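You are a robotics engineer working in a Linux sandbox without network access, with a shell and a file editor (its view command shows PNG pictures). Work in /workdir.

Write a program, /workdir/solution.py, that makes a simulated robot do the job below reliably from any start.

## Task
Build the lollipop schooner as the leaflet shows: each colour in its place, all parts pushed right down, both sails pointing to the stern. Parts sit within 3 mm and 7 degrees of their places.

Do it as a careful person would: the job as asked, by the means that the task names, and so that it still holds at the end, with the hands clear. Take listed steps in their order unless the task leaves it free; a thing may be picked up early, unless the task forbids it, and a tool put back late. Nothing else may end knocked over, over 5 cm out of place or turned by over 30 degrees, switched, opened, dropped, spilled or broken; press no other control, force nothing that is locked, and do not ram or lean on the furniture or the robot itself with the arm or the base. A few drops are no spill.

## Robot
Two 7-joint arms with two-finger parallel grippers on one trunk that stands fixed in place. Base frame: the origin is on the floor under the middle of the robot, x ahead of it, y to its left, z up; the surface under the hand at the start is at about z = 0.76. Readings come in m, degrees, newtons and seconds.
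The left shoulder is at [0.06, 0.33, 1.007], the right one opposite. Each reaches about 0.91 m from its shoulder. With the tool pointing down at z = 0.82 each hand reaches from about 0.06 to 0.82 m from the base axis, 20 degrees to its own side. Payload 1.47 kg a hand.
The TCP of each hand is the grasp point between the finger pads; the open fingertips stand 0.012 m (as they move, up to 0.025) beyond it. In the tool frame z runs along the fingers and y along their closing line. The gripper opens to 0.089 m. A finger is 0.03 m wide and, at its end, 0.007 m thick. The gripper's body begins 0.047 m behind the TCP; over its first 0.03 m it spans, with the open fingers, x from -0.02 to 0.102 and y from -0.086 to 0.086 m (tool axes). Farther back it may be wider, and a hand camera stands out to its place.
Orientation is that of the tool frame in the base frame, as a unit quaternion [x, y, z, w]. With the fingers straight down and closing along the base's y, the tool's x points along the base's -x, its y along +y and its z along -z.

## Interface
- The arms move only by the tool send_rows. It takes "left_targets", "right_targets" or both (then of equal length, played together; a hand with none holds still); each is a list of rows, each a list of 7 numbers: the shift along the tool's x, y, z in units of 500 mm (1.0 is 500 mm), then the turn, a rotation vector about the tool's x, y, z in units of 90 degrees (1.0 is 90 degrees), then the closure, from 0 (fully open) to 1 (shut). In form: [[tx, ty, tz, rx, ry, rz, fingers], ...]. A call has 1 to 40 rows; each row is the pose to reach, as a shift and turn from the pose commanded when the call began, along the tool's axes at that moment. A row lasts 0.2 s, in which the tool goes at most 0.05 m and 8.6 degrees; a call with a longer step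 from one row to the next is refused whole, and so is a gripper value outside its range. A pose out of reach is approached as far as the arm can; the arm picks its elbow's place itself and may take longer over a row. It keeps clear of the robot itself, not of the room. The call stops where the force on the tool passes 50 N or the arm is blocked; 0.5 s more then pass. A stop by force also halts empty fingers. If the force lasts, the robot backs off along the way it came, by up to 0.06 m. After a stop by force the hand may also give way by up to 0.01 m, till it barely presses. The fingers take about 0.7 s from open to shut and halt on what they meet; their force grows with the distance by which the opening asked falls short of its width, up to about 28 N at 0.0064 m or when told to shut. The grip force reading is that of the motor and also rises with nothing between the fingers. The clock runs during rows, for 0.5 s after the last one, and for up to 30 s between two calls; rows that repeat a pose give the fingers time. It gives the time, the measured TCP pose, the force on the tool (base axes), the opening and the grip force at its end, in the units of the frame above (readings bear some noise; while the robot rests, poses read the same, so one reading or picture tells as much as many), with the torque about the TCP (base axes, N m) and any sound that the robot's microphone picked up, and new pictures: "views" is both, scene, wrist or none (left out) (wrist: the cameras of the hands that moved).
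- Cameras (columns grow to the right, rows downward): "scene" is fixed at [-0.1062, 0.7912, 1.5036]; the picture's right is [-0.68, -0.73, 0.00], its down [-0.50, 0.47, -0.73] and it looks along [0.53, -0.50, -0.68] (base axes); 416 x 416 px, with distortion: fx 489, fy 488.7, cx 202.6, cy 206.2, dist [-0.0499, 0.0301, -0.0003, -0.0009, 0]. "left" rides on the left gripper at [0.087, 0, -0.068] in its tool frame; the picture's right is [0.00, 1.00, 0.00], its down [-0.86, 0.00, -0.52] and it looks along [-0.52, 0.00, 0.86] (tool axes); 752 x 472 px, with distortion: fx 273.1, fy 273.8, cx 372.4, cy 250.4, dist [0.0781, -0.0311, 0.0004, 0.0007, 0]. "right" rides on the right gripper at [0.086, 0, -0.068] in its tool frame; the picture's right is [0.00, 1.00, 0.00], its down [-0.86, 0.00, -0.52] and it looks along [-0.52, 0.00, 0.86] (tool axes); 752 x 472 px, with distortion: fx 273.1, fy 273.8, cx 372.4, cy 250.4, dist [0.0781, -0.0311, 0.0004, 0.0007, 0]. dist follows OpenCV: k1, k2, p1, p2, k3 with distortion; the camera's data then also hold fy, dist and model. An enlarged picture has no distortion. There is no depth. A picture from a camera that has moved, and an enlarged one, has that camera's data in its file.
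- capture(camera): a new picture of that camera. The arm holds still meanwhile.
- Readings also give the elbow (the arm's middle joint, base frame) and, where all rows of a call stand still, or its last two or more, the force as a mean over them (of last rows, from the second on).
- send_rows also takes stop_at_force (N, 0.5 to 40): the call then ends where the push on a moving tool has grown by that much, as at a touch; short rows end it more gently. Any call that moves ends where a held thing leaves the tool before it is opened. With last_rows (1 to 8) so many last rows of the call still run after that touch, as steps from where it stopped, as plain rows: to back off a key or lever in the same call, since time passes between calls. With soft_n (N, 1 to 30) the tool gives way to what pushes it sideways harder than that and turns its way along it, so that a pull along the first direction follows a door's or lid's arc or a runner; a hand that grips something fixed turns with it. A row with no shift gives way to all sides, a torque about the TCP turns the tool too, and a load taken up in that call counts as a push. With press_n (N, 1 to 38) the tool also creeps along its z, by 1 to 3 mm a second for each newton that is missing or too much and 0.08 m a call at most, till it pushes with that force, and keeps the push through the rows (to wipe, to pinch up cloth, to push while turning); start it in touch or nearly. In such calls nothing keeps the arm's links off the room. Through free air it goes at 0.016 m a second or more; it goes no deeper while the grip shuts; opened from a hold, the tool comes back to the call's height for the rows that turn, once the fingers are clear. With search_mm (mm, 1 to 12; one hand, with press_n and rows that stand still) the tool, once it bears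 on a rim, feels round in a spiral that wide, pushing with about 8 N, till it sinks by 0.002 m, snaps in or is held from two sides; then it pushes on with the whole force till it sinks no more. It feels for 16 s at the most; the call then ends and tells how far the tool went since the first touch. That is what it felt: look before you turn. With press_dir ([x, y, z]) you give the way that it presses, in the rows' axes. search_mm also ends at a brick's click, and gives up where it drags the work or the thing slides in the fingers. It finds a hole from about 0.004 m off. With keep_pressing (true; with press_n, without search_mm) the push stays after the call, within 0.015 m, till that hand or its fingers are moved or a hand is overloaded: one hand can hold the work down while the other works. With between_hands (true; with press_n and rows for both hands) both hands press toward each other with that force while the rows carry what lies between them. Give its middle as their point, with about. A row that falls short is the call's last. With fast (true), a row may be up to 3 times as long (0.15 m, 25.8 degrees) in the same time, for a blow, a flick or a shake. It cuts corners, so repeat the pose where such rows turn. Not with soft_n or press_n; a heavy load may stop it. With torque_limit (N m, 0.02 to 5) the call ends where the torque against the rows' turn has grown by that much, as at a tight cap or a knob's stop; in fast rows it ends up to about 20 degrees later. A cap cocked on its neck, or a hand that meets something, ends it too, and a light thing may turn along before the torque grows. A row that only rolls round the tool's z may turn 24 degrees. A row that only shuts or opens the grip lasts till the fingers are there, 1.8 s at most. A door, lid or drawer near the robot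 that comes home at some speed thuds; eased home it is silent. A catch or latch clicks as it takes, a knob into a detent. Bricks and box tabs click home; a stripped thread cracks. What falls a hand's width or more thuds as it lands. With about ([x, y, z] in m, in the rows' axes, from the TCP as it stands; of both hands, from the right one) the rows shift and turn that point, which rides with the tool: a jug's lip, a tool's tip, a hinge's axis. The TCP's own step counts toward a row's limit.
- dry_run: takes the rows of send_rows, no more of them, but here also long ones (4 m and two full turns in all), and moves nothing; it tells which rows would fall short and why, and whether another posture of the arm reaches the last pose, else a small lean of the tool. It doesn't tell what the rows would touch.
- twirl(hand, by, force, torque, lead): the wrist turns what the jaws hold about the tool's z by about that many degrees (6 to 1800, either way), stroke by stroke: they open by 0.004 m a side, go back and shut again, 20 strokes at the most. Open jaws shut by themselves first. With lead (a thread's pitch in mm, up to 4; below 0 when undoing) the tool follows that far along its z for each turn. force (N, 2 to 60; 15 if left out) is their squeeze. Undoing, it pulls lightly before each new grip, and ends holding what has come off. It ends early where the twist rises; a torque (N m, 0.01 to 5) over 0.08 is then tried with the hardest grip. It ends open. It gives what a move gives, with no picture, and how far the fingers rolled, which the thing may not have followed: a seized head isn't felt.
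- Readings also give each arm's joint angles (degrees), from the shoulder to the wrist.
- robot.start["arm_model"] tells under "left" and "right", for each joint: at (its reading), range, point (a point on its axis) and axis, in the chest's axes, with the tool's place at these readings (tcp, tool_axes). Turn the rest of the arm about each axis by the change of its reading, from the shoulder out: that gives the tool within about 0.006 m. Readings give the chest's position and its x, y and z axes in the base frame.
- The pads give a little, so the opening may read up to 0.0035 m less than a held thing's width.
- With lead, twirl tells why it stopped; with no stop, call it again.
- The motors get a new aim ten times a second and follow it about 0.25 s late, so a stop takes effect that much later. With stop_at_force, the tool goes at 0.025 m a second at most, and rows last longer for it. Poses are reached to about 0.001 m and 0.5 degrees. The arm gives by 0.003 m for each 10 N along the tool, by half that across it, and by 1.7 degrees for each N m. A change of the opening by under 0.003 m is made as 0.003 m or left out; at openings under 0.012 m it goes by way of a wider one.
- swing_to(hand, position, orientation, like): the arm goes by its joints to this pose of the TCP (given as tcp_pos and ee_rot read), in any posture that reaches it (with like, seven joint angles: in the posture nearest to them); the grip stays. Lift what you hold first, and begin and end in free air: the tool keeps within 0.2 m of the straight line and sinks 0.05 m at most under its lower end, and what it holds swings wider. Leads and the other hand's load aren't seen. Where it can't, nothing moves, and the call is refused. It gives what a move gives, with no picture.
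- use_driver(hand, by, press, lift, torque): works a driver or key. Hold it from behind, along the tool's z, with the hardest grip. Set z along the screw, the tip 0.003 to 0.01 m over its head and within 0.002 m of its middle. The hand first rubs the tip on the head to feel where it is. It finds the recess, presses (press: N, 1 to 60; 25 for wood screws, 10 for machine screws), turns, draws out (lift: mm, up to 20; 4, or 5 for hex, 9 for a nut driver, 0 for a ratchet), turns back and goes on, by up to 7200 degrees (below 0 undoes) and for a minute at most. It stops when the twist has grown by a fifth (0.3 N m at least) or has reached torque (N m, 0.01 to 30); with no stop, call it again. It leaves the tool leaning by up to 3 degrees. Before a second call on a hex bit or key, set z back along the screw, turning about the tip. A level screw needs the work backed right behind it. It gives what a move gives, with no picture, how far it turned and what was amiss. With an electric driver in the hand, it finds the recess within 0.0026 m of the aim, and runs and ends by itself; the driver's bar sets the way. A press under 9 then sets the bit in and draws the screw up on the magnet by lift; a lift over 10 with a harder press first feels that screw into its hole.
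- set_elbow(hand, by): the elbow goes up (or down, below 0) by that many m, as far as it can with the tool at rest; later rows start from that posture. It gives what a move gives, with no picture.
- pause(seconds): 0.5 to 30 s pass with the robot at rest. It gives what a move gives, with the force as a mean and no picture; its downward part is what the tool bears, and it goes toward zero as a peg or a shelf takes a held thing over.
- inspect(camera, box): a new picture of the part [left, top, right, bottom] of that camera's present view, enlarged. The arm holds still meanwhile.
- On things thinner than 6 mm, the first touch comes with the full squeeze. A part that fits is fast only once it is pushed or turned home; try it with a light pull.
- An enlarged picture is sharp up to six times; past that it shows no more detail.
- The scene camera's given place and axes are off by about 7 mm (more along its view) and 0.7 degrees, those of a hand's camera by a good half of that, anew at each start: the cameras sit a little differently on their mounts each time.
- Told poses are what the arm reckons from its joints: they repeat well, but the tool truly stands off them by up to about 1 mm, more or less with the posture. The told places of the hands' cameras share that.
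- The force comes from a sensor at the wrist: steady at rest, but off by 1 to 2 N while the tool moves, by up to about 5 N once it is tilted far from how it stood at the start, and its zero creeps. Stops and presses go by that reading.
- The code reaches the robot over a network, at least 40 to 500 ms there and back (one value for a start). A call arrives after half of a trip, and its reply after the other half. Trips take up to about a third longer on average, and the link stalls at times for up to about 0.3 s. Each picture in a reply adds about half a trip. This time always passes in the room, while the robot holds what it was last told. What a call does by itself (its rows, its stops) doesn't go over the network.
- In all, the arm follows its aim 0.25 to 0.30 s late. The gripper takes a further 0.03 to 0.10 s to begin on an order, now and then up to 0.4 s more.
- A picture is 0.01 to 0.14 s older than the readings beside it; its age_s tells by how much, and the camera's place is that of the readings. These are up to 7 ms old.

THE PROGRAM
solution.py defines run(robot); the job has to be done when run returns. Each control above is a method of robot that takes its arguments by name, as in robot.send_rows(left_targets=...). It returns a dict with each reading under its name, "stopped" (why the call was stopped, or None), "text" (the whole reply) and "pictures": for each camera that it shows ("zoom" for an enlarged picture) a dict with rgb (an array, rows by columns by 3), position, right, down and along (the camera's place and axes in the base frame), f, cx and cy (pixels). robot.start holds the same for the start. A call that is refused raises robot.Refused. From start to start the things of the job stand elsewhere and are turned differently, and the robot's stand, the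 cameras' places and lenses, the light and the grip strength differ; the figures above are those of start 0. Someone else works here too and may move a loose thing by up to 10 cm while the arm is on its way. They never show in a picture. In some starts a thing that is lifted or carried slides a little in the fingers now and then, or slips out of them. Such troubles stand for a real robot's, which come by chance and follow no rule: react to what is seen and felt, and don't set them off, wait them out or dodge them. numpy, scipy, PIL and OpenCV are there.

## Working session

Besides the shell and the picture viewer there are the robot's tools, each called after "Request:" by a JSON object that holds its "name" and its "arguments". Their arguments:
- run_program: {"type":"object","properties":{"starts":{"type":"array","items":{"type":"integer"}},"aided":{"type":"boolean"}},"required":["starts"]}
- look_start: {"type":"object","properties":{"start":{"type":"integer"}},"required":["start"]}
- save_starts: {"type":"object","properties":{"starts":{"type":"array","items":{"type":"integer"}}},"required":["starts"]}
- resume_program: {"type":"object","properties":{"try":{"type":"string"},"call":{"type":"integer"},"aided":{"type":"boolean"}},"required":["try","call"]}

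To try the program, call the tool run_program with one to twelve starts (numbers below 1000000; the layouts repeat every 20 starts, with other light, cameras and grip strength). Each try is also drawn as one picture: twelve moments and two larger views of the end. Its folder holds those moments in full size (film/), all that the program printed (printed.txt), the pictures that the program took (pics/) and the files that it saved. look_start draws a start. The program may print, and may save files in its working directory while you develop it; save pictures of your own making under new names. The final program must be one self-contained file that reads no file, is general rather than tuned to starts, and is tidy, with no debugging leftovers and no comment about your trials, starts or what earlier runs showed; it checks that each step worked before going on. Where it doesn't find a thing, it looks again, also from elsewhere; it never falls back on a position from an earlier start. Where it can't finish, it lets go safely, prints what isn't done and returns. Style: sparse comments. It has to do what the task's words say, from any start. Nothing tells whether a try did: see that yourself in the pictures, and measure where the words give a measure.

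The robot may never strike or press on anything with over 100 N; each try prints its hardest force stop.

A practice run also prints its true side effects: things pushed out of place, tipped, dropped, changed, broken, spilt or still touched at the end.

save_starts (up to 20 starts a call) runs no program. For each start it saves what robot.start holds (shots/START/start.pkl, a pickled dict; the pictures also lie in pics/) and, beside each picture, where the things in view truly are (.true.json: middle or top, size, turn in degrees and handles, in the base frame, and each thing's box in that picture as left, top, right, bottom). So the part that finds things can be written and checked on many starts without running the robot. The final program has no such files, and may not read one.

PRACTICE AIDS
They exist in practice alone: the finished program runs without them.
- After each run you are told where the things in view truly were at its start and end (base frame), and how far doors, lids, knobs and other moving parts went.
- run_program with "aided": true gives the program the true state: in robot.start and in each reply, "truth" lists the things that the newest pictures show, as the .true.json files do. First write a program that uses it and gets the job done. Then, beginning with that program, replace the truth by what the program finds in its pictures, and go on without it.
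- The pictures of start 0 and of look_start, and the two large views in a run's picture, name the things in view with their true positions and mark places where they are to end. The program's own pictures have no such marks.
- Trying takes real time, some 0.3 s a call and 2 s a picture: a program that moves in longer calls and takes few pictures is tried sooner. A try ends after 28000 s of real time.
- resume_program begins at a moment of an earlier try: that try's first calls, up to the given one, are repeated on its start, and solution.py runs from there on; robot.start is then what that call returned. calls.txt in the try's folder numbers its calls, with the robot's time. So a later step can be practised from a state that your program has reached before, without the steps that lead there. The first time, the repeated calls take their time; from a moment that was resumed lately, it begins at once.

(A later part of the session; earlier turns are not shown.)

View /workdir/runs/065_start257/film.png

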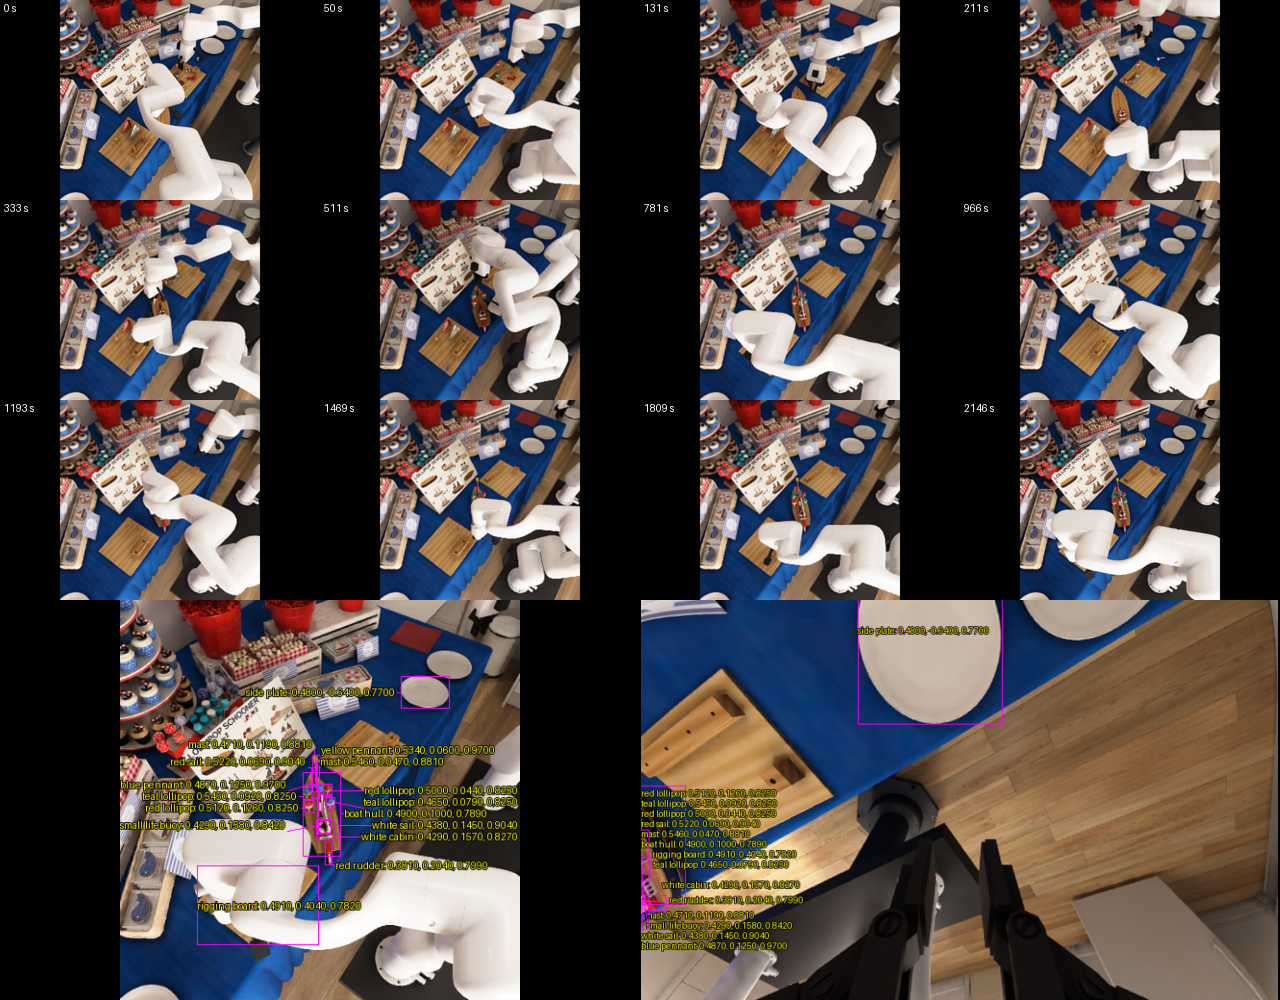

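```bash
cd /workdir; cat src/j_job*
```

```text
# ---------------------------------------------------------------- the job

# Where a part goes in the hull's frame, over what stretch it is guided, and how far it may drop at the end (mm).
Place = collections.namedtuple('Place', 'name kind at travel slack mast', defaults=(0, None))
MAIN_MAST, FOREMAST = Place('main mast', 'mast', (0, 0, 0), 23), Place('foremast', 'mast', (102, 0, 0), 23)
STEPS = [
    [Place('rudder', 'rudder', (-110, 0, 0), 19, 4), Place('cabin', 'cabin', (-57.5, 0, 0), 9, 2)],
    [Place('lifebuoy', 'lifebuoy', (-57.5, 0, 32), 9, 3)],
    [MAIN_MAST, FOREMAST],
    [Place('aft port lollipop', 'red lollipop', (22, 33, 41), 24),
     Place('fore port lollipop', 'teal lollipop', (70, 33, 41), 24),
     Place('aft starboard lollipop', 'teal lollipop', (22, -33, 41), 24),
     Place('fore starboard lollipop', 'red lollipop', (70, -33, 41), 24)],
    [Place('mainsail', 'white sail', (0, 0, 45.5), 120, 0, MAIN_MAST),
     Place('foresail', 'red sail', (102, 0, 45.5), 120, 0, FOREMAST)],
    [Place('main pennant', 'blue pennant', (0, 0, 150), 15, 0, MAIN_MAST),
     Place('fore pennant', 'yellow pennant', (102, 0, 150), 15, 0, FOREMAST)]]
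PLACES, PENNANTS = [place for step in STEPS for place in step], STEPS[-1]
NARROW, LIFT, MARGINS, MAST_PLAY = 0.014, 0.055, (2 * MM, 1.1 * MM), 6 * MM
LEVEL = spread([3, 3, 0.7], [0.1, 0.1, 1.5])


def hover_height(place):
    return (max(place.travel, 28 if place.kind == 'rudder' else 0) + 18) * MM


def whereabouts(thing, margin=0.012):
    return round_about(apply(thing.T, thing.shape.corners[::7]), margin)


def plain(thing):
    """Whether the last fit found the thing's edges; those of the white sail vanish before white paper."""
    return thing.support > (0.38 if thing.kind == 'white sail' else 0.5) and thing.lines > 15


class Astray(Trouble):
    pass


class Scene:
    """Keeps track of where the things are."""

    def __init__(self, robot):
        self.room = Room()
        self.arms = left, right = [Arm(robot, side, self.room) for side in ('left', 'right')]
        left.other, right.other = right, left
        self.hull, self.boards, self.mounted, self.missing = None, [], {}, []
        self.tries, self.doubted, self.troubles = collections.Counter(), [], []

    def loose(self):
        taken = [self.hull, *self.boards, *self.mounted.values(), *(arm.load for arm in self.arms)]
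        return [t for t in self.room.things if t not in taken]

    def lose(self, part):
        self.room.things.remove(part)
        self.mounted = {place: t for place, t in self.mounted.items() if t is not part}
        self.missing.append(part)
        for arm in self.arms:
            if arm.load is part:
                arm.hold(None)

    def refit(self, priors, views, ranges, **options):
        """Fits the things; one that is not found stays as it was, and what is mounted moves with the hull."""
        before = {thing: thing.T for thing in [self.hull, *priors]}
        for fixture, height in zip([self.hull] + self.boards, (DECK, BOARD, BOARD)):
            if fixture in priors:
                fixture.T = pose([*fixture.T[:2, 3], self.room.table + height * MM]) @ turn(Z, heading(fixture.T[:, 0]))
        fit(priors, views, self.room.things, ranges, **options)
        for thing in priors:
            if not plain(thing):
                thing.T = before[thing]
        for thing in self.mounted.values():
            if thing not in priors:
                thing.T = self.hull.T @ inv(before[self.hull]) @ thing.T

    def overview(self, aside=0):
        for arm, y in zip(self.arms, (0.42, -0.08)):
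            T = frame([0.39 + aside / 2, y + aside, self.room.table + 0.4], -Z, Y)
            q = arm.posture(T, self.room.things, near=arm.q)[0]
            if q is not None:
                arm.travel(q)
        return [arm.picture() for arm in self.arms]

    def outline_of(self, kind, views, height, taken):
        T, score = match_outline(views, kind, self.room.table + height * MM, self.room.front, taken)
        if score < 0.35:
            raise Trouble(f'the {kind} is not to be seen')
        return T

    def views_of(self, centre, radius, bearing=0):
        """Pictures of a place from all sides."""
        points = centre + radius * np.array(box((-0.7, 0, 0.7), (-0.7, 0, 0.7), (0,)))
        arms = sorted((arm for arm in self.arms if not arm.load), key=lambda arm: norm(arm.chain.shoulder - centre))
        distances, views = np.array([1, 1.17, 1.4]) * (0.13 + radius), []
        hiders = [t for t in self.room.things if t.kind in SHAPES]
        for arm in arms:
            if not arm.other.load:
                arm.make_room([frame(centre + [0, dy, 0.2], -Z, Y) for dy in (-0.12, 0.12)])
            arm.open(NARROW)
            for way in (level(bearing + a, rise) for a, rise in ((72, 52), (0, 66), (288, 52), (180, 55))):
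                if arm.look_at(points, distances, lambda w: (angle(w, way) / 20) ** 2, hiders):
                    views.append(arm.picture(round_about(centre, radius) if radius < 0.1 else None))
            if len(views) > 2:
                break
        return views

    def survey(self, aside):
        room = self.room
        room.things = []
        for arm in self.arms:
            arm.open(NARROW)
            arm.line(shifted(arm.T, Z * (room.table + 0.38 - arm.T[2, 3])), step=0.045)
        views = self.overview(aside)
        room.front, self.boards = front_edge(views, room.table), []
        for _ in range(2):
            T = self.outline_of('lollipop board', views, BOARD, self.boards)
            self.boards.append(Thing('lollipop board', T @ turn(Z, 180 * (T[0, 0] < 0))))
        right, left = sorted(self.boards, key=lambda t: t.T[1, 3])
        self.boards = [Thing('lollipop board', right.T), Thing('rigging board', left.T)]
        room.front = max(room.front, min(apply(t.T, t.shape.corners)[:, 0].min() for t in self.boards) - 0.04)
        self.hull = Thing('hull', self.outline_of('hull', views, DECK, self.boards))
        room.things = fixtures = [self.hull] + self.boards
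        fit({t: spread([8, 8, 0.2], [0.05, 0.05, 2]) for t in fixtures}, views, [], (16, 10, 6, 4))
        for arm in self.arms:
            balance_colours(arm, views, fixtures)
        map_clutter(room, views)
        room.things = fixtures + [Thing('unknown', t.T, Shape([Piece(box((-130, 130), (-145, 145), (0, top)), ANY)], 30))
                                  for t, top in zip(self.boards, (100, 195))]
        close = [self.views_of(t.T[:3, 3] + 0.03 * Z, 0.165) for t in self.boards]
        views += close[0] + close[1]
        deck = apply(self.hull.T, MM * np.array(box((-124, 25, 174), (-50, 50), (1,))))
        for arm, bearing in zip(self.arms, (120, 240)):
            if arm.look_at(deck, (0.27, 0.33, 0.4), lambda w: (angle(w, level(bearing, 55)) / 25) ** 2, fixtures):
                views.append(arm.picture(deck))
        room.things = list(fixtures)
        for ranges in ((14, 9, 5, 3, 2, 1.5), (3, 2, 1.5)):
            for view in views:
                view.T = view.tool @ view.arm.mount
            fit({t: spread([30, 30, 0.2], [0.05, 0.05, 3]) for t in fixtures}, views, [], ranges,
                {arm: spread(5, 0.4) for arm in self.arms})
        for arm in self.arms:
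            balance_colours(arm, views, fixtures)
        map_clutter(room, views)
        self.missing = [Thing(p.kind, self.boards[p.kind.split()[-1] in ('mast', 'sail', 'pennant')].T) for p in PLACES]
        for board, pictures in zip(self.boards, close):
            self.search(pictures, board.T[:3, 3], 0.25, [t for t in self.missing if t.T is board.T])
        map_clutter(room, views)

    def search(self, views, centre, radius, wanted):
        found = Search(self.room, views, centre, radius, self.room.things).find([t.kind for t in wanted], wanted)
        for thing in found:
            alike = [t for t in self.missing if t.kind == thing.kind]
            self.missing.remove(min(alike, key=lambda t: norm(t.middle - thing.middle)))
            self.room.things.append(thing)
        if found:
            fit({t: spread(2, 6) for t in found}, views, self.room.things, (3, 2, 1.5))
        for pennant in (t for t in found if 'pennant' in t.kind):
            if self.on_mast(Thing(pennant.kind, pennant.T @ END_OVER_END)):
                pennant.T = pennant.T @ END_OVER_END
            if self.on_mast(pennant) or turn_over(pennant, views + self.end_views(pennant), self.room.things):
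                fit({pennant: spread(2, 6)}, views, self.room.things, (3, 2, 1.5))

    def end_views(self, pennant):
        """Pictures of the ends of a pennant that lies on its side."""
        views, hiders = [], [t for t in self.room.things if t is not pennant]
        for z, outward in PENNANT_ENDS if abs(pennant.T[2, 2]) < 0.6 else []:
            points, axis = apply(pennant.T, MM * np.array(rod(5.5, z, z, sides=6))), outward * pennant.T[:3, 2]
            for arm in sorted(self.arms, key=lambda arm: norm(arm.chain.shoulder - pennant.middle)):
                if not arm.load and arm.look_at(points, (0.16, 0.22, 0.3), lambda way: 16 * (1 - way @ axis) ** 2, hiders):
                    views.append(arm.picture(whereabouts(pennant, 0.03)))
                    break
        return views

    def look_over(self, centre, radius, bearing=0):
        """Brings the knowledge of a place up to date and looks there for what is missing."""
        views = self.views_of(centre, radius, bearing)
        if len(views) < 2:
            return
        for fixture in [self.hull] + self.boards:
            if fixture.distance(centre[None], 0.3)[0] < radius:
                self.refit({fixture: LEVEL}, views, (8, 4, 2), steady=True)
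                if fixture.support < 0.4 and fixture.lines > 100:
                    return self.find_again(fixture)
        for thing in self.loose():
            if norm((thing.middle - centre)[:2]) < radius + 0.03:
                fit({thing: spread(1.5, 4)}, views, self.room.things, (3, 2, 1.5), steady=True)
                if thing.support < 0.55 and thing.lines > 40:
                    self.lose(thing)
        self.search(views, centre, radius + 0.03, list(self.missing))

    def find_again(self, fixture):
        """Finds the hull or a board after it has been moved."""
        views, before = self.overview(RNG.uniform(-0.05, 0.05)), fixture.T
        others = [t for t in [self.hull] + self.boards if t is not fixture]
        T = self.outline_of(fixture.kind, views, (before[2, 3] - self.room.table) / MM, others)
        fixture.T = min(T, T @ turn(Z, 180 * (fixture is not self.hull)), key=lambda T: gap(T, before)[1])
        fit({fixture: spread([8, 8, 0.2], [0.05, 0.05, 2])}, views, others, (16, 10, 6, 4, 2))
        riders = self.mounted.values() if fixture is self.hull else [
            t for t in self.loose() if fixture.shape.distance(apply(inv(before), t.middle[None]) * [1, 1, 0], 1)[0] == 0]
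        for thing in riders:
            thing.T = fixture.T @ inv(before) @ thing.T

    def locate(self, part):
        """Looks for a missing part where it was last known to be, and then all along the table."""
        last = np.r_[max(part.middle[0], self.room.front + 0.06), part.middle[1], self.room.table + 0.025]
        sweep = [np.array([self.room.front + 0.17, y, last[2]]) for y in np.arange(-0.45, 0.8, 0.24)]
        places = [(last, 0.125, 0), (last, 0.17, 40)] + [(p, 0.18, 20) for p in sorted(sweep, key=lambda p: norm(p - last))]
        for place in places:
            if part in self.missing:
                self.look_over(*place)
        if part in self.missing:
            raise Trouble(f'the {part.kind} is nowhere to be seen')

    def goal(self, place):
        """Where the part belongs, going by the mast as it stands if it sits on one."""
        if place.mast in self.mounted:
            mast = self.mounted[place.mast].T
            return frame(apply(mast, place.at[2] * MM * Z), mast[:3, 2], self.hull.T[:3, 1])
        return self.hull.T @ pose(np.array(place.at) * MM)

    def error(self, place, part):
        """How far the part is above and beside its place, and by how many degrees it is turned and leans."""
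        goal = self.goal(place)
        like, foot = nearest_like(part.kind, goal, part.T), -41 * MM * Z * ('lollipop' in part.kind)
        offset, D = (apply(part.T, foot) - apply(goal, foot)) @ goal[:3, :3], inv(like) @ part.T
        return offset[2], norm(offset[:2]), abs(np.degrees(rotvec(D[:3, :3])[2])), angle(D[:3, 2], Z)

    def sits(self, place, part, leeway=1.0):
        return np.less(self.error(place, part), leeway * np.array([2.6 * MM, 3 * MM, 3.5, 7])).all()

    def guided(self, place, part):
        """Whether the part is on its pin or in its hole, however far."""
        high, aside, _, lean = self.error(place, part)
        return high < (place.travel - 2) * MM and aside < 6 * MM and lean < 12

    def on_mast(self, pennant):
        """Whether it is down on the top of a mast, where it can only be the right way up."""
        return 'pennant' in pennant.kind and any(p.mast in self.mounted and self.guided(p, pennant) for p in PENNANTS)

    def covered(self, place):
        return any(p.at[:2] == place.at[:2] and p.at[2] > place.at[2] for p in self.mounted)

    def base_priors(self, place):
        mast = self.mounted.get(place.mast)
        if mast:
            return {mast: spread([1.2, 1.2, 0.7], 2, lever=mast.T[:3, 3] - 0.012 * Z - mast.middle)}
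        return {self.hull: LEVEL}

    def watch(self, arm, points, subjects, later=(), unlike=None, twice=False):
        """Pictures of the points from two sides: by the other arm and, if they show there, by the arm as it stands."""
        def penalty(way):
            slant = 8 * (way[2] - 0.52) ** 2
            return slant + (4 * (way @ first) ** 2 if unlike is None else 2 * (way @ first) ** 2 + 5 * (way @ unlike) ** 4)

        hiders, window = [t for t in self.room.things if t not in subjects], round_about(points, 0.022)
        eye = arm.camera().eye
        first = unit(eye - points.mean(0))
        blind = not arm.camera().sees(points, hiders).any() or any(t.distance(eye[None], 1)[0] < 0.04 for t in hiders)
        views = [] if blind else [arm.picture(window)]
        arm.other.open(NARROW)
        for _ in range(2 if blind or twice else 1):
            if arm.other.look_at(points, (0.17, 0.22, 0.3), penalty, hiders, arm.bodies([arm.T, *later])):
                views.append(arm.other.picture(window))
                first, unlike = 0 * Z, unit(views[-1].eye - points.mean(0))
        return views or [arm.picture(window)]


class Builder(Scene):
    def grip_prior(self, arm, slip=1):
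        return spread([2.5 * slip, 0.7, 2.5 * slip], [2.5, 5 * slip, 2.5], arm.T, apply(arm.T, 0.014 * Z) - arm.load.middle)

    def see_load(self, arm, views, priors=None):
        """Finds the held part in the views, also if it has slid in the fingers."""
        part = arm.load
        self.refit({part: self.grip_prior(arm), **(priors or {})}, views, (7, 4, 2.5, 1.5))
< truncated lines 278-449 >
...      return (arm.T - T)[:3, 3] @ up

        def at_mouth():
            return left() + short > (place.travel - 4) * MM

        def push_home(force):
            if left() > 1 * MM:
                arm.line(shifted(arm.T, -up * (left() + 2 * MM)), step=0.003, stop_at_force=force, soft_n=2.5)

        firm, up = arm.pinch != BALL, self.goal(place)[:3, 2]
        arm.line(*via, shifted(T, -2 * MM * up), step=0.004, stop_at_force=4 if firm else 3)
        if firm and left() + short < (place.travel + 3) * MM:
            push_home(9)
            if at_mouth():
                arm.rows([arm.T] * 3, press_n=8, search_mm=3, press_dir=(-up @ arm.T[:3, :3]).tolist())
        elif left() + short < (place.travel - 3) * MM:
            push_home(5)
        return left() < 2.5 * MM and arm.grasps(arm.pinch)

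    def ease_down(self, arm, place, site):
        """Straightens and lowers a sail that binds, as pulling back would lift the mast. Gives False if it is not on it."""
        part, priors = arm.load, self.base_priors(place)
        later = [nearest_like(part.kind, self.goal(place), part.T) @ inv(arm.grip)]
        views = self.watch(arm, apply(part.T, key_points(part.kind)), [part, *priors], later)
        if arm.grasps(arm.pinch) and self.see_load(arm, views, priors):
            arm.hold(part)
            if not self.guided(place, part):
                return False
            T, up = nearest_like(part.kind, self.goal(place), part.T) @ inv(arm.grip), self.goal(place)[:3, 2]
            short, straight = min(site.shortfall(arm, T), 15 * MM), shifted(T, up * ((arm.T - T)[:3, 3] @ up))
            self.lower(arm, place, shifted(T, up * short), short, [straight])
        return True

    def let_go(self, arm, gape=GAPE):
        arm.hold(None)
        arm.open(max(arm.pinch, arm.width) + gape)
        arm.line(backed(arm.T, STANDOFF), step=0.01)

    def verify(self, arm, place):
        """Measures how the part sits; unless it is home, it counts as loose again."""
        part, unlike = self.mounted[place], None
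        for _ in range(2):
            part.T = nearest_like(part.kind, self.goal(place), part.T)
            priors = self.base_priors(place)
            views = self.watch(arm, apply(part.T, key_points(part.kind, True)), [part, *priors], unlike=unlike)
            self.refit({part: spread([1.5, 1.5, 4], [3, 3, 8]), **priors}, views, (6, 3.5, 2, 1.5))
            if plain(part) and self.sits(place, part):
                return
            unlike = unit(views[-1].eye - part.middle)
        del self.mounted[place]
        if not plain(part):
            self.lose(part)
        raise Trouble(f'the {place.name} does not sit right')

    def mount(self, part, place, source, choice):
        arm, astray = self.pick(part, source, choice), False
        for _ in range(5):
            site = self.place_site(place, part, [arm], pinch_of(arm), 1 * MM)
            q = site.handy(arm)
            if q is None:
                arm = self.pass_on(arm, place)
                continue
            arm.travel(q)
            try:
                done = self.insert(arm, place, site)
            except Astray:
                if astray and place.mast in self.mounted:
                    self.lose(self.mounted[place.mast])
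                    raise
                astray = True
                self.find_again(self.hull)
                continue
            if done:
                self.mounted[place] = part
                self.let_go(arm, site.widest(arm))
                return self.verify(arm, place)
        raise Trouble(f'no way to hold the {part.kind} for its place')

    def grip_in_place(self, part, move):
        """Grips a part on the boat so that there is room to make the move with it; gives the arm and its gape, if any."""
        site = Site(self.arms, part, part.T, pinches_of(part.kind), 0, None, 1.5 * MM)
        for choice in choose(site.pinches, [site], 100):
            T = move @ choice.poses[0]
            if clearance(hand_shape(choice.width + site.gape), T[None], site.things)[0] > MM and reachable(choice, [site]):
                return self.grip(part, site, choice), site.gape
        return None, None

    def adjust(self, part, place):
        """Turns and pushes home a part that is on its guide already; says whether there was a way to take it."""
        arm, gape = self.grip_in_place(part, nearest_like(part.kind, self.goal(place), part.T) @ inv(part.T))
        if arm:
            self.lower(arm, place, nearest_like(part.kind, self.goal(place), part.T) @ inv(arm.grip))
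            self.mounted[place] = part
            self.let_go(arm, gape)
            self.verify(arm, place)
        return arm is not None

    def rake(self, place):
        """How far the lean of its mast takes a pennant from its place."""
        cap = 10 * MM * Z
        return (apply(self.mounted[place].T, cap) - apply(self.hull.T, np.array(place.at) * MM + cap)) * [1, 1, 0]

    def straighten(self, place):
        """Stands a mast upright by its pennant.

        Tipping it forward first brings its foot to the front of the socket, where the sail's weight cannot pull it over.
        """
        rake, forward = self.rake(place), self.hull.T[:3, 0]
        part, foot = self.mounted[place], self.goal(place.mast)[:3, 3]
        arm, gape = self.grip_in_place(part, pose(MAST_PLAY * forward - rake))
        self.tries['raked', place] += 1
        if arm:
            arm.hold(None)
            upright = shifted(arm.T, -rake)
            arm.line(shifted(upright, MAST_PLAY * forward), step=0.002, stop_at_force=4)
            arm.line(shifted(upright, -0.8 * MM * forward), step=0.001, stop_at_force=4)
            self.let_go(arm, gape)
            righting = about(foot, turn(np.cross(rake, Z), np.degrees(norm(rake) / norm(part.middle - foot))))
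            for other, thing in self.mounted.items():
                if place.mast in (other, other.mast):
                    thing.T = righting @ thing.T

    def set_down(self, arm):
        """Lays the load on a free spot, as flat as the grip allows and handy for its place, or else on whatever is below."""
        arm.dismiss_other()
        part, depth = arm.load, arm.T[2, 3] - self.room.table
        place = next(p for p in PLACES if p.kind == part.kind and p not in self.mounted)
        rests, fingers = np.array(Model(part.kind).rests), arm.grip[2, :3]
        spots = (T for lean in (0, 0.4, 1, 3) for T in resting_places(self.room, part, unit(rests + lean * fingers))[:25])
        options = ((T, Site([arm], part, T, pinch_of(arm), LIFT, 0.012).handy(arm)) for T in spots)
        for k, (T, q) in enumerate(o for o in options if o[1] is not None):
            part.T = T
            handy = k > 5 or self.plan(part, place, MARGINS[0])
            arm.carry()
            if handy and arm.reach(q):
                depth = LIFT + 4 * MM
                break
        arm.line(shifted(arm.T, -depth * Z), step=0.005, stop_at_force=3)
        self.let_go(arm)
        self.lose(part)

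    def push(self, part):
        """Pushes or rolls the part into the open with the shut fingers; says whether there was a way."""
        for arm, q, T, stroke, rolls in ways_to_push(self.arms, part, min(self.tries['stalled', part.kind], 3)):
            arm.dismiss_other()
            arm.open(0)
            arm.travel(q)
            arm.make_room([T, shifted(T, stroke)])
            T = shifted(T, (self.look_again(arm, part) @ T - T)[:3, 3] * [1, 1, 0])
            touched = arm.line(shifted(T, 0.045 * Z), shifted(T, 4 * MM * Z), step=0.004, stop_at_force=2.5)
            touched = touched or arm.line(shifted(T, -5 * MM * rolls * Z), step=0.0015, stop_at_force=2.5)
            if rolls and touched:
                arm.line(arm.T, arm.T, shifted(arm.T, stroke), step=0.003, press_n=4, press_dir=(-arm.T[2, :3]).tolist())
            elif not rolls:
                start = shifted(arm.T, 1.5 * MM * Z * bool(touched))
                if arm.line(start, shifted(start, stroke), step=0.003, stop_at_force=4):
                    self.tries['stalled', part.kind] += 1
                arm.line(shifted(arm.T, -2 * MM * unit(stroke)))
            arm.line(shifted(arm.T, 0.05 * Z), step=0.01)
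            self.lose(part)
            return True
        return False

    def free(self, part):
        """Moves a part that cannot be taken as it lies, or a neighbour that hems it in."""
        neighbours = [t for t in self.loose() if t is not part and clearance(part.shape, part.T[None], [t], 0.03)[0] < 0.025]
        for thing in sorted([part] + neighbours, key=lambda t: self.tries[t.kind]):
            self.tries[thing.kind] += 1
            for margin in MARGINS:
                site = self.pick_site(thing, margin)
                for choice in choose(site.pinches, [site])[:30]:
                    if reachable(choice, [site]):
                        return self.set_down(self.pick(thing, site, choice))
            if self.push(thing):
                return None
        self.lose(part)
        raise Trouble(f'the {part.kind} cannot be taken')

    def do_next(self, places):
        for part in [t for t in self.missing if t.kind in [p.kind for p in places]]:
            self.locate(part)
        pairs = [(part, place) for place in places for part in self.loose() if part.kind == place.kind]
        for part, place in pairs:
            if self.guided(place, part):
                self.tries[place] += 1
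                if not self.sits(place, part) and self.tries[place] < 3 and self.adjust(part, place):
                    return None
                if self.sits(place, part, 1.5) or self.covered(place):
                    self.mounted[place] = part
                    return None
        for margin in MARGINS:
            for place in places:
                plans = [(plan, part) for part, p in pairs if p is place and (plan := self.plan(part, place, margin))]
                if plans:
                    (_, source, choice), part = min(plans, key=lambda o: o[0][0])
                    self.tries[place] = 0
                    return self.mount(part, place, source, choice)
        return self.free(pairs[RNG.integers(len(pairs))][0])

    def check_all(self):
        """Looks the boat over; what does not sit right counts as loose again."""
        views = self.views_of(apply(self.hull.T, [0, 0, 0.06]), 0.14)
        self.refit({self.hull: LEVEL}, views, (8, 4, 2))
        if not plain(self.hull):
            self.find_again(self.hull)
            raise Trouble('the boat is not where it was')
        doubtful = []
        for place, part in self.mounted.items():
            fit({part: spread(2, [3, 3, 8])}, views, self.room.things, (4, 2.5, 1.5), steady=True)
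            hidden = self.covered(place) and not place.mast
            if not (hidden or self.tries[place] > 2 or (plain(part) and self.sits(place, part))):
                doubtful.append(place)
        for place in doubtful:
            self.verify(self.look_closer(self.mounted[place]), place)

    def look_closer(self, part):
        points, hiders = apply(part.T, key_points(part.kind, True)), [t for t in self.room.things if t is not part]
        for arm in sorted(self.arms, key=lambda arm: norm(arm.chain.shoulder - part.middle)):
            if arm.look_at(points, (0.17, 0.22, 0.3), lambda way: 5 * (way[2] - 0.55) ** 2, hiders):
                break
        return arm

    def recover(self):
        """Frees the hands after something went wrong."""
        for arm in self.arms:
            arm.line(shifted(arm.T, 0.02 * Z), step=0.005, stop_at_force=8)
            if arm.load and not arm.grasps(arm.pinch):
                self.lose(arm.load)
        for arm in self.arms:
            if arm.load:
                self.set_down(arm)

    def work(self):
        """Does the next thing that is due; says whether all is done."""
        if any(arm.load for arm in self.arms):
            self.recover()
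        for step in STEPS:
            if places := [place for place in step if place not in self.mounted]:
                self.do_next(places)
                return False
        self.check_all()
        raked = [p for p in PENNANTS if norm(self.rake(p)) > (1.9, 2.4, 2.6, 2.6, np.inf)[self.tries['raked', p]] * MM]
        for place in raked:
            self.straighten(place)
        return not raked

    def attempt(self, action, *arguments):
        try:
            return action(*arguments)
        except Exception as trouble:
            print(f'Trouble: {trouble}.')
            self.troubles.append(str(trouble))
            return False

    def hopeless(self):
        return len(self.troubles) > 30 or any(self.troubles.count(trouble) > 7 for trouble in self.troubles)

    def build(self):
        if any(self.attempt(self.survey, aside) is None for aside in (0, 0.07, -0.07)):
            for _ in range(70):
                if self.hopeless() or self.attempt(self.work):
                    break
        if any(arm.load for arm in self.arms):
            self.attempt(self.recover)
        for arm in self.arms:
            self.attempt(arm.park)
        undone = [place.name for place in PLACES if place not in self.mounted or not self.sits(place, self.mounted[place], 1.5)]
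        undone += [f'standing the {p.mast.name} upright' for p in PENNANTS if p in self.mounted and norm(self.rake(p)) > 3 * MM]
        print('Not done: ' + ', '.join(undone) + '.' if undone else 'The schooner is built.')


def key_points(kind, mounted=False):
    """Points of a part that a picture has to show."""
    points = {'rudder': [(0, 0, 0), (0, 0, 14), (-30, 0, -30), (10, 0, 8)],
              'cabin': box((-24, 24), (-18, 18), (4,)) + [(0, 0, 33)],
              'lifebuoy': box((-14, 14), (-14, 14), (2,)),
              'mast': [(0, 0, z) for z in ((3, 45, 100, 160) if mounted else (-20, 0, 25, 50))],
              'lollipop': [(0, 0, z) for z in ((-38, -22, 0, 10) if mounted else (-64, -52, 0))],
              'sail': [(0, 0, 0), (0, 0, 25), (0, 0, 50), (-55, 0, 10)],
              'pennant': [(0, 0, -8), (0, 0, 2), (0, 0, 19), (-36, 0, 11)]}
    return np.array(points[kind.split()[-1]]) * MM


def mouth_of(place):
    """Where, in the seated part's frame, it first meets its guide."""
    return np.array([0, 0, {'lollipop': -39, 'mast': 2, 'rudder': 2}.get(place.kind.split()[-1], place.travel + 2)]) * MM


def next_aim(misses, sight):
    """A small offset that keeps off the spots that missed; pictures tell least along their line of sight."""
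    offsets = np.array([r * MM * level(a) for r in np.arange(0, 3.1, 0.25) for a in range(0, 360, 15)])
    costs = (offsets ** 2).sum(1) / MM ** 2 - 0.6 * (offsets @ level(heading(sight)) / MM) ** 2
    for miss in misses:
        costs += 8 * np.exp(-(norm((offsets - miss)[:, :2], axis=1) / (1.1 * MM)) ** 3)
    return offsets[costs.argmin()]


def run(robot):
    Builder(robot).build()
```

```bash
cd /workdir; cat v/pick.py; cat v/mont.py; awk 'NR>=440 && NR<=600' runs/065_start257/calls.txt | cut -c1-110; ls runs/065_start257/pics | grep png | sed -n '200,270p' | tr '\n' ' '
```

```text
import sys,glob,cv2,numpy as np,os
d=sys.argv[1]; W,H=400,252; ims=[]
for k in sys.argv[2:]:
    f=glob.glob(f'runs/{d}/pics/{k}_*.png')[0]
    c=cv2.resize(cv2.imread(f),(W,H),interpolation=cv2.INTER_AREA); cv2.putText(c,k,(4,18),0,0.6,(0,255,0),2); ims.append(c)
while len(ims)%4: ims.append(np.zeros((H,W,3),np.uint8))
cv2.imwrite('v/a.jpg',np.vstack([np.hstack(ims[i:i+4]) for i in range(0,len(ims),4)]),[1,88])
import sys,glob,cv2,numpy as np,os
d=sys.argv[1]; a,b=int(sys.argv[2]),int(sys.argv[3])
fs=sorted([f for f in glob.glob(f'runs/{d}/pics/*.png') if a<=int(os.path.basename(f).split('_')[0])<=b],key=lambda f:int(os.path.basename(f).split('_')[0]))
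W,H=400,300; ims=[]
for f in fs:
    im=cv2.imread(f); s=min(W/im.shape[1],H/im.shape[0]); im=cv2.resize(im,None,fx=s,fy=s,interpolation=cv2.INTER_AREA)
    c=np.zeros((H,W,3),np.uint8); c[:im.shape[0],:im.shape[1]]=im; cv2.putText(c,os.path.basename(f)[:-4],(4,18),0,0.6,(0,255,0),2); ims.append(c)
while len(ims)%4: ims.append(np.zeros((H,W,3),np.uint8))
cv2.imwrite('v/a.jpg',np.vstack([np.hstack(ims[i:i+4]) for i in range(0,len(ims),4)]),[1,88]); print(len(fs))
440 792.2 s send_rows
441 794.1 s send_rows
442 796.4 s send_rows
443 797.4 s send_rows
444 799.5 s send_rows
445 801.1 s swing_to
446 802.7 s swing_to
447 805.0 s swing_to
448 805.1 s capture
449 808.7 s swing_to
450 811.7 s swing_to
451 811.8 s capture
452 815.3 s swing_to
453 815.5 s capture
454 819.3 s swing_to
455 819.4 s capture
456 825.0 s inspect
457 826.1 s send_rows
458 828.7 s swing_to
459 828.8 s inspect
460 829.2 s inspect
461 832.8 s swing_to
462 832.9 s inspect
463 837.5 s swing_to
464 838.3 s send_rows
465 839.4 s send_rows
466 842.4 s swing_to
467 843.5 s swing_to
468 844.5 s swing_to
469 844.6 s inspect
470 847.8 s send_rows
471 848.9 s send_rows
472 850.2 s send_rows
473 851.5 s send_rows
474 853.1 s send_rows
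475 855.2 s send_rows
476 855.3 s inspect
477 858.4 s swing_to
478 860.9 s swing_to
479 861.0 s inspect
480 862.6 s swing_to
481 864.1 s swing_to
482 865.4 s swing_to
483 866.8 s swing_to
484 869.1 s swing_to
485 870.4 s swing_to
486 873.6 s swing_to
487 876.2 s swing_to
488 876.3 s capture
489 879.3 s swing_to
490 881.7 s swing_to
491 883.6 s swing_to
492 883.8 s capture
493 887.3 s swing_to
494 887.4 s capture
495 891.3 s swing_to
496 891.4 s capture
497 894.1 s swing_to
498 894.2 s inspect
499 896.1 s send_rows
500 897.2 s send_rows
501 900.1 s swing_to
502 902.7 s swing_to
503 902.8 s inspect
504 903.1 s inspect
505 905.7 s swing_to
506 907.8 s swing_to
507 908.0 s inspect
508 911.9 s swing_to
509 913.0 s send_rows
510 914.0 s send_rows
511 915.1 s swing_to
512 917.3 s swing_to
513 919.4 s swing_to
514 919.5 s inspect
515 922.0 s swing_to
516 923.6 s swing_to
517 929.0 s swing_to
518 932.3 s swing_to
519 932.4 s capture
520 936.2 s swing_to
521 939.0 s swing_to
522 939.1 s capture
523 941.4 s swing_to
524 941.5 s capture
525 944.6 s swing_to
526 946.6 s swing_to
527 948.7 s swing_to
528 950.8 s swing_to
529 952.1 s swing_to
530 952.3 s capture
531 958.5 s swing_to
532 959.5 s swing_to
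533 959.6 s capture
534 963.2 s swing_to
535 965.8 s swing_to
536 966.0 s capture
537 968.6 s swing_to
538 968.7 s capture
539 973.0 s swing_to
540 973.1 s capture
541 979.9 s swing_to
542 982.9 s swing_to
543 985.9 s swing_to
544 986.0 s capture
545 989.9 s swing_to
546 992.2 s swing_to
547 992.4 s capture
548 994.3 s swing_to
549 994.4 s capture
550 998.5 s swing_to
551 998.6 s capture
552 1003.6 s swing_to
553 1005.2 s swing_to
554 1007.2 s swing_to
555 1007.3 s capture
556 1009.5 s swing_to
557 1009.6 s capture
558 1013.4 s swing_to
559 1013.5 s capture
560 1016.6 s swing_to
561 1016.7 s capture
562 1021.8 s send_rows
563 1022.8 s send_rows
564 1025.5 s swing_to
565 1027.9 s swing_to
566 1028.0 s capture
567 1030.6 s swing_to
568 1030.8 s capture
569 1032.6 s swing_to
570 1032.7 s capture
571 1035.7 s swing_to
572 1035.8 s capture
573 1041.5 s swing_to
574 1044.1 s swing_to
575 1044.2 s capture
576 1046.7 s swing_to
577 1046.8 s capture
578 1048.8 s swing_to
579 1048.9 s capture
580 1051.7 s swing_to
581 1051.8 s capture
582 1058.2 s swing_to
583 1061.2 s swing_to
584 1061.4 s capture
585 1063.8 s swing_to
586 1063.9 s capture
587 1066.0 s swing_to
588 1066.1 s capture
589 1068.8 s swing_to
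590 1068.9 s capture
591 1074.6 s swing_to
592 1076.9 s swing_to
593 1077.1 s capture
594 1079.1 s swing_to
595 1081.0 s swing_to
596 1081.1 s capture
597 1085.0 s swing_to
598 1085.1 s capture
599 1087.6 s swing_to
600 1087.7 s capture
542_left.png 544_left.png 546_left.png 548_zoom.png 553_zoom.png 554_zoom.png 557_zoom.png 565_zoom.png 570_left.png 573_left.png 575_left.png 581_left.png 584_left.png 588_left.png 590_left.png 592_left.png 596_left.png 599_left.png 601_left.png 603_left.png 607_left.png 609_left.png 611_left.png 613_left.png 619_right.png 621_right.png 623_right.png 625_right.png 628_left.png 630_left.png 632_left.png 634_left.png 637_right.png 639_right.png 641_right.png 643_right.png 647_left.png 650_left.png 652_left.png 654_left.png 656_left.png 658_left.png 660_left.png 665_left.png 668_left.png 671_left.png 673_left.png 676_left.png 680_left.png 684_left.png 686_left.png 689_left.png 693_left.png 695_left.png 697_left.png 699_left.png 702_right.png 704_right.png 706_right.png 709_right.png 712_left.png 714_left.png 716_left.png 718_left.png 721_right.png 723_right.png 725_right.png 727_right.png 730_left.png 733_left.png 735_left.png 
```

```bash
cd /workdir; sed -n 274,452p src/j_job*
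```

```text
    def see_load(self, arm, views, priors=None):
        """Finds the held part in the views, also if it has slid in the fingers."""
        part = arm.load
        self.refit({part: self.grip_prior(arm), **(priors or {})}, views, (7, 4, 2.5, 1.5))
        if part.support < 0.6:
            held, pivot = arm.T @ arm.grip, apply(arm.T, 0.014 * Z)
            slides = RNG.normal(size=(3000, 6)) * [0.009, 0.001, 0.009, 0.06, 0.45, 0.06] * RNG.random((3000, 1)) ** 0.5
            poses = np.array([about(pivot, pose(R=arm.T[:3, :3]) @ twist(s) @ pose(R=arm.T[:3, :3].T)) @ held for s in slides])
            others = [t for t in self.room.things if t is not part]
            slid = Search(self.room, views, pivot, part.shape.radius + 0.04, others, aloft=True).best(part.kind, poses)
            if slid.support > part.support + 0.05:
                part.T = slid.T
                self.refit({part: self.grip_prior(arm), **(priors or {})}, views, (3, 2, 1.5))
        return plain(part)

    def place_site(self, place, part, arms, pinches, margin=2 * MM):
        return Site(arms, part, self.goal(place), pinches, hover_height(place), place.slack * MM, margin)

    def pick_site(self, part, margin):
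        guides = [p for p in PLACES if p.kind == part.kind and self.guided(p, part)]
        return Site(self.arms, part, part.T, pinches_of(part.kind), max([LIFT, *map(hover_height, guides)]), None, margin)

    def plan(self, part, place, margin):
        """A cost, a site and a choice for taking the part so that the same hand can mount it, or else pass it on."""
        pinches = pinches_of(part.kind)
        source, target = self.pick_site(part, margin), self.place_site(place, part, self.arms, pinches, max(margin, 1.5 * MM))
        direct = next((c for c in choose(pinches, [source, target])[:40] if reachable(c, [source, target])), None)
        options = [(direct.cost, source, direct)] if direct else []
        if not direct or direct.cost > 5.5:
            for giver in varied(choose(pinches, [source], 300))[:16]:
                if len(options) < 5 and reachable(giver, [source]):
                    for taker, _ in handovers(target, giver.arm, part, inv(part.T) @ giver.poses[0], giver.width):
                        options.append((giver.cost + taker.cost + 3, source, giver))
                        break
        return min(options, key=lambda o: o[0], default=None)

    def close_on(self, arm, part, T, width):
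        """Goes in along the fingers and grips."""
        before = arm.width
        stopped = arm.line(backed(T, STANDOFF - 0.01), T, step=0.005, stop_at_force=4)
        if stopped and gap(arm.T, T)[0] < 3 * MM:
            arm.line(backed(arm.T, 1.5 * MM))
        if not stopped or gap(arm.T, T)[0] < 5 * MM:
            if arm.shut(width):
                part.T = shifted(part.T, arm.T[:3, 1] * ((arm.T - T)[:3, 3] @ arm.T[:3, 1]))
                arm.hold(part)
                arm.pinch = width
                return True
            arm.open(max(before, arm.width + 4 * MM))
        arm.line(backed(T, STANDOFF), step=0.01)
        return False

    def look_again(self, arm, part):
        """Checks from close by that the part still lies as it did; gives the small correction."""
        before, middle, views = part.T, part.middle, [arm.picture(whereabouts(part, 0.02))]
        fit({part: spread([1.2, 1.2, 0.6], 2.5)}, views, self.room.things, (4, 2.5, 1.5))
        mounted = part in self.mounted.values()
        confirmed = part.support > 0.25 and (mounted or any(norm(middle - spot) < 4 * MM for spot in self.doubted))
        gone = part.lines > 15 and (not (plain(part) or confirmed) or norm(part.middle - middle) > 4 * MM)
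        if mounted and (gone or not plain(part)):
            part.T = before
        elif gone:
            self.doubted.append(middle)
            self.lose(part)
        if gone:
            raise Trouble(f'the {part.kind} is not where it was')
        if not (mounted or self.on_mast(part)) and turn_over(part, views, self.room.things):
            raise Trouble(f'the {part.kind} is the other way up')
        return part.T @ inv(before)

    def grip(self, part, site, choice):
        arm, T = choice.arm, choice.poses[0]
        arm.dismiss_other()
        arm.open(choice.width + site.gape)
        arm.travel(site.approach(arm, T, arm.q)[0])
        arm.make_room([T, shifted(T, site.lift * Z)])
        seen = self.look_again(arm, part) @ T
        seen[2, 3] = np.clip(seen[2, 3], T[2, 3] - 0.5 * MM, T[2, 3] + 0.3 * MM)
        if not self.close_on(arm, part, seen, choice.width):
            self.room.mishaps.append(T)
            self.lose(part)
            raise Trouble(f'no hold on the {part.kind}')
        return arm

    def pick(self, part, site, choice):
        arm = self.grip(part, site, choice)
        if arm.line(shifted(arm.T, site.lift * Z), step=0.005, stop_at_force=12) or not arm.grasps(choice.width):
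            self.room.mishaps.append(choice.poses[0])
            self.let_go(arm)
            self.lose(part)
            raise Trouble(f'the {part.kind} did not come along')
        return arm

    def pass_on(self, giver, place):
        """Hands the part to the other arm, in a pinch that serves to mount it."""
        part, taker = giver.load, giver.other
        for margin in np.repeat(MARGINS, (2, 3)):
            target = self.place_site(place, part, [taker], pinches_of(part.kind), margin)
            choice, postures = next(handovers(target, giver, part, inv(giver.grip), giver.pinch), (None, None))
            if not choice:
                continue
            taker.open(choice.width + GAPE)
            giver.travel(postures[0])
            if not taker.reach(postures[1]):
                continue
            before = part.T
            if not self.see_load(giver, [arm.picture(whereabouts(part)) for arm in (taker, giver)]):
                raise Trouble(f'the {part.kind} is not to be seen in the hand')
            T = nearest_like(part.kind, part.T, before) @ choice.poses[1]
            giver.hold(part)
            if np.greater(gap(backed(T, STANDOFF), taker.T), (0.035, 20)).any():
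                continue
            room = handover_room(T[None], choice.width, giver.T, giver.pinch)[0]
            if room > 1.5 * MM and self.close_on(taker, part, T, choice.width):
                self.let_go(giver)
                return taker
        raise Trouble(f'the {part.kind} cannot be passed to the other hand')

    def insert(self, arm, place, site):
        """Lines the part up with its place by sight and lowers it by feel. Gives False if it has to be held otherwise."""
        part, stick, unlike, blind, shifts, misses = arm.load, arm.pinch == BALL, None, 0, 0, []
        while len(misses) < (10 if stick else 3):
            goal, priors = nearest_like(part.kind, self.goal(place), part.T), self.base_priors(place)
            T, mouth = goal @ inv(arm.grip), apply(self.goal(place), mouth_of(place))
            later = [T, backed(T, STANDOFF)]
            arm.make_room(later)
            points = np.vstack([mouth, apply(part.T, key_points(part.kind))])
            twice = stick and shifts > 0
            views = self.watch(arm, points, [part, *priors], later, None if twice else unlike, twice)
            unlike = None
            if self.see_load(arm, views, priors):
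                arm.hold(part)
            if not all(map(plain, [part, *priors])):
                unlike, blind = unit(views[-1].eye - mouth), blind + 1
                if blind > 1 and plain(part):
                    raise Astray(f'the place of the {place.name} is not to be seen')
                if blind > 2 or not arm.grasps(arm.pinch):
                    raise Trouble(f'the {part.kind} is not to be seen in the hand')
                continue
            T, up = nearest_like(part.kind, self.goal(place), part.T) @ inv(arm.grip), self.goal(place)[:3, 2]
            if stick:
                mouth = apply(self.goal(place), -place.at[2] * MM * Z)
                T = shifted(T, hole_offset(mouth, 2.4 * MM, views, self.room.things) * [1, 1, 0])
            short = site.shortfall(arm, T)
            if short > (place.slack + 3) * MM or gap(arm.T, T)[1] > 20:
                self.room.mishaps.append(T)
                arm.line(shifted(arm.T, 0.015 * Z))
                return False
            near = shifted(T, up * (place.travel + 5) * MM)
            if shifts < 3 and np.greater(gap(arm.T, near), (4 * MM, 2.5)).any():
                level_with = shifted(near, up * max(0, (arm.T - near)[:3, 3] @ up))
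                arm.line(level_with, near, step=0.006, stop_at_force=4)
                shifts += 1
                continue
            unlike, tip = unit(views[-1].eye - mouth), apply(arm.grip, mouth_of(place) - place.travel * MM * Z)
            aside = next_aim([apply(miss, tip) - apply(T, tip) for miss in misses], unlike)
            for _ in range(2 if stick else 1):
                if self.lower(arm, place, shifted(T, aside + up * short), short, [shifted(near, aside)]):
                    return True
                late = place.travel * MM - (arm.T - T)[:3, 3] @ up
                if 'sail' in part.kind and late > 20 * MM and self.ease_down(arm, place, site):
                    return True
                arm.line(shifted(arm.T, up * ((near - arm.T)[:3, 3] @ up)), step=0.004)
                shifts, misses = 1, misses + [shifted(T, aside)]
                # A touch that comes late shows that the part is nearer to the camera than it seemed.
                hint = -np.clip(late / unlike[2], -3 * MM, 3 * MM) * unlike * [1, 1, 0]
                if norm(hint - aside) < MM or abs(late) > 5 * MM:
                    break
                aside = hint
        self.room.mishaps.append(misses[0])
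        raise Trouble(f'the {place.name} does not go on')

    def lower(self, arm, place, T, short=0, via=()):
        """Pushes the part down its guide till the tool is at T, `short` of home; says whether it got there."""
        def left():
            return (arm.T - T)[:3, 3] @ up

        def at_mouth():
            return left() + short > (place.travel - 4) * MM
```

```bash
cd /workdir; ls runs/065_start257/pics | grep png | sort -n | awk -F_ '$1>=425 && $1<=560' | tr '\n' ' '; python3 v/mont.py 065_start257 448 520
```

```text
428_zoom.png 430_zoom.png 431_zoom.png 435_zoom.png 436_zoom.png 441_left.png 443_left.png 445_left.png 447_left.png 453_zoom.png 465_zoom.png 474_left.png 477_left.png 479_left.png 481_left.png 486_zoom.png 496_left.png 499_left.png 501_left.png 503_left.png 504_zoom.png 508_zoom.png 509_zoom.png 511_zoom.png 518_zoom.png 525_zoom.png 528_zoom.png 538_left.png 542_left.png 544_left.png 546_left.png 548_zoom.png 553_zoom.png 554_zoom.png 557_zoom.png 16
```

View /workdir/v/a.jpg

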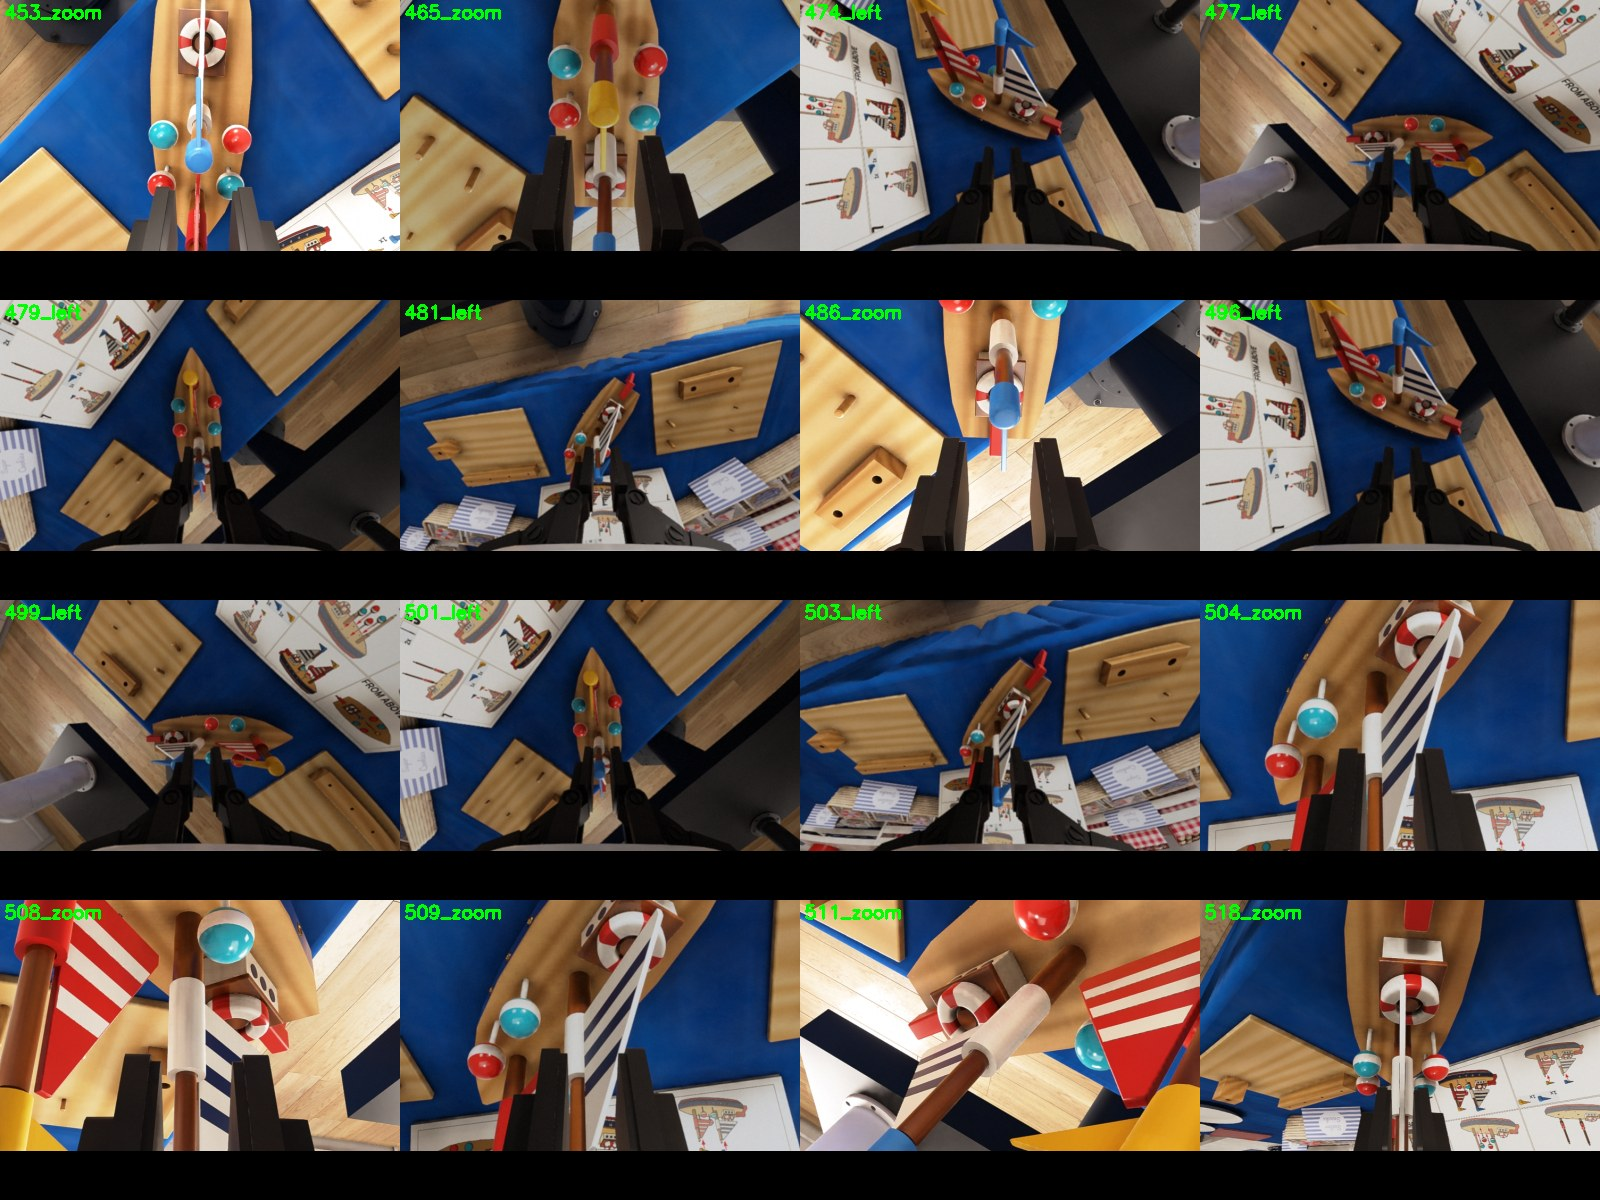

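```bash
cd /workdir; python3 v/mont.py 065_start257 521 592
```

```text
19
```

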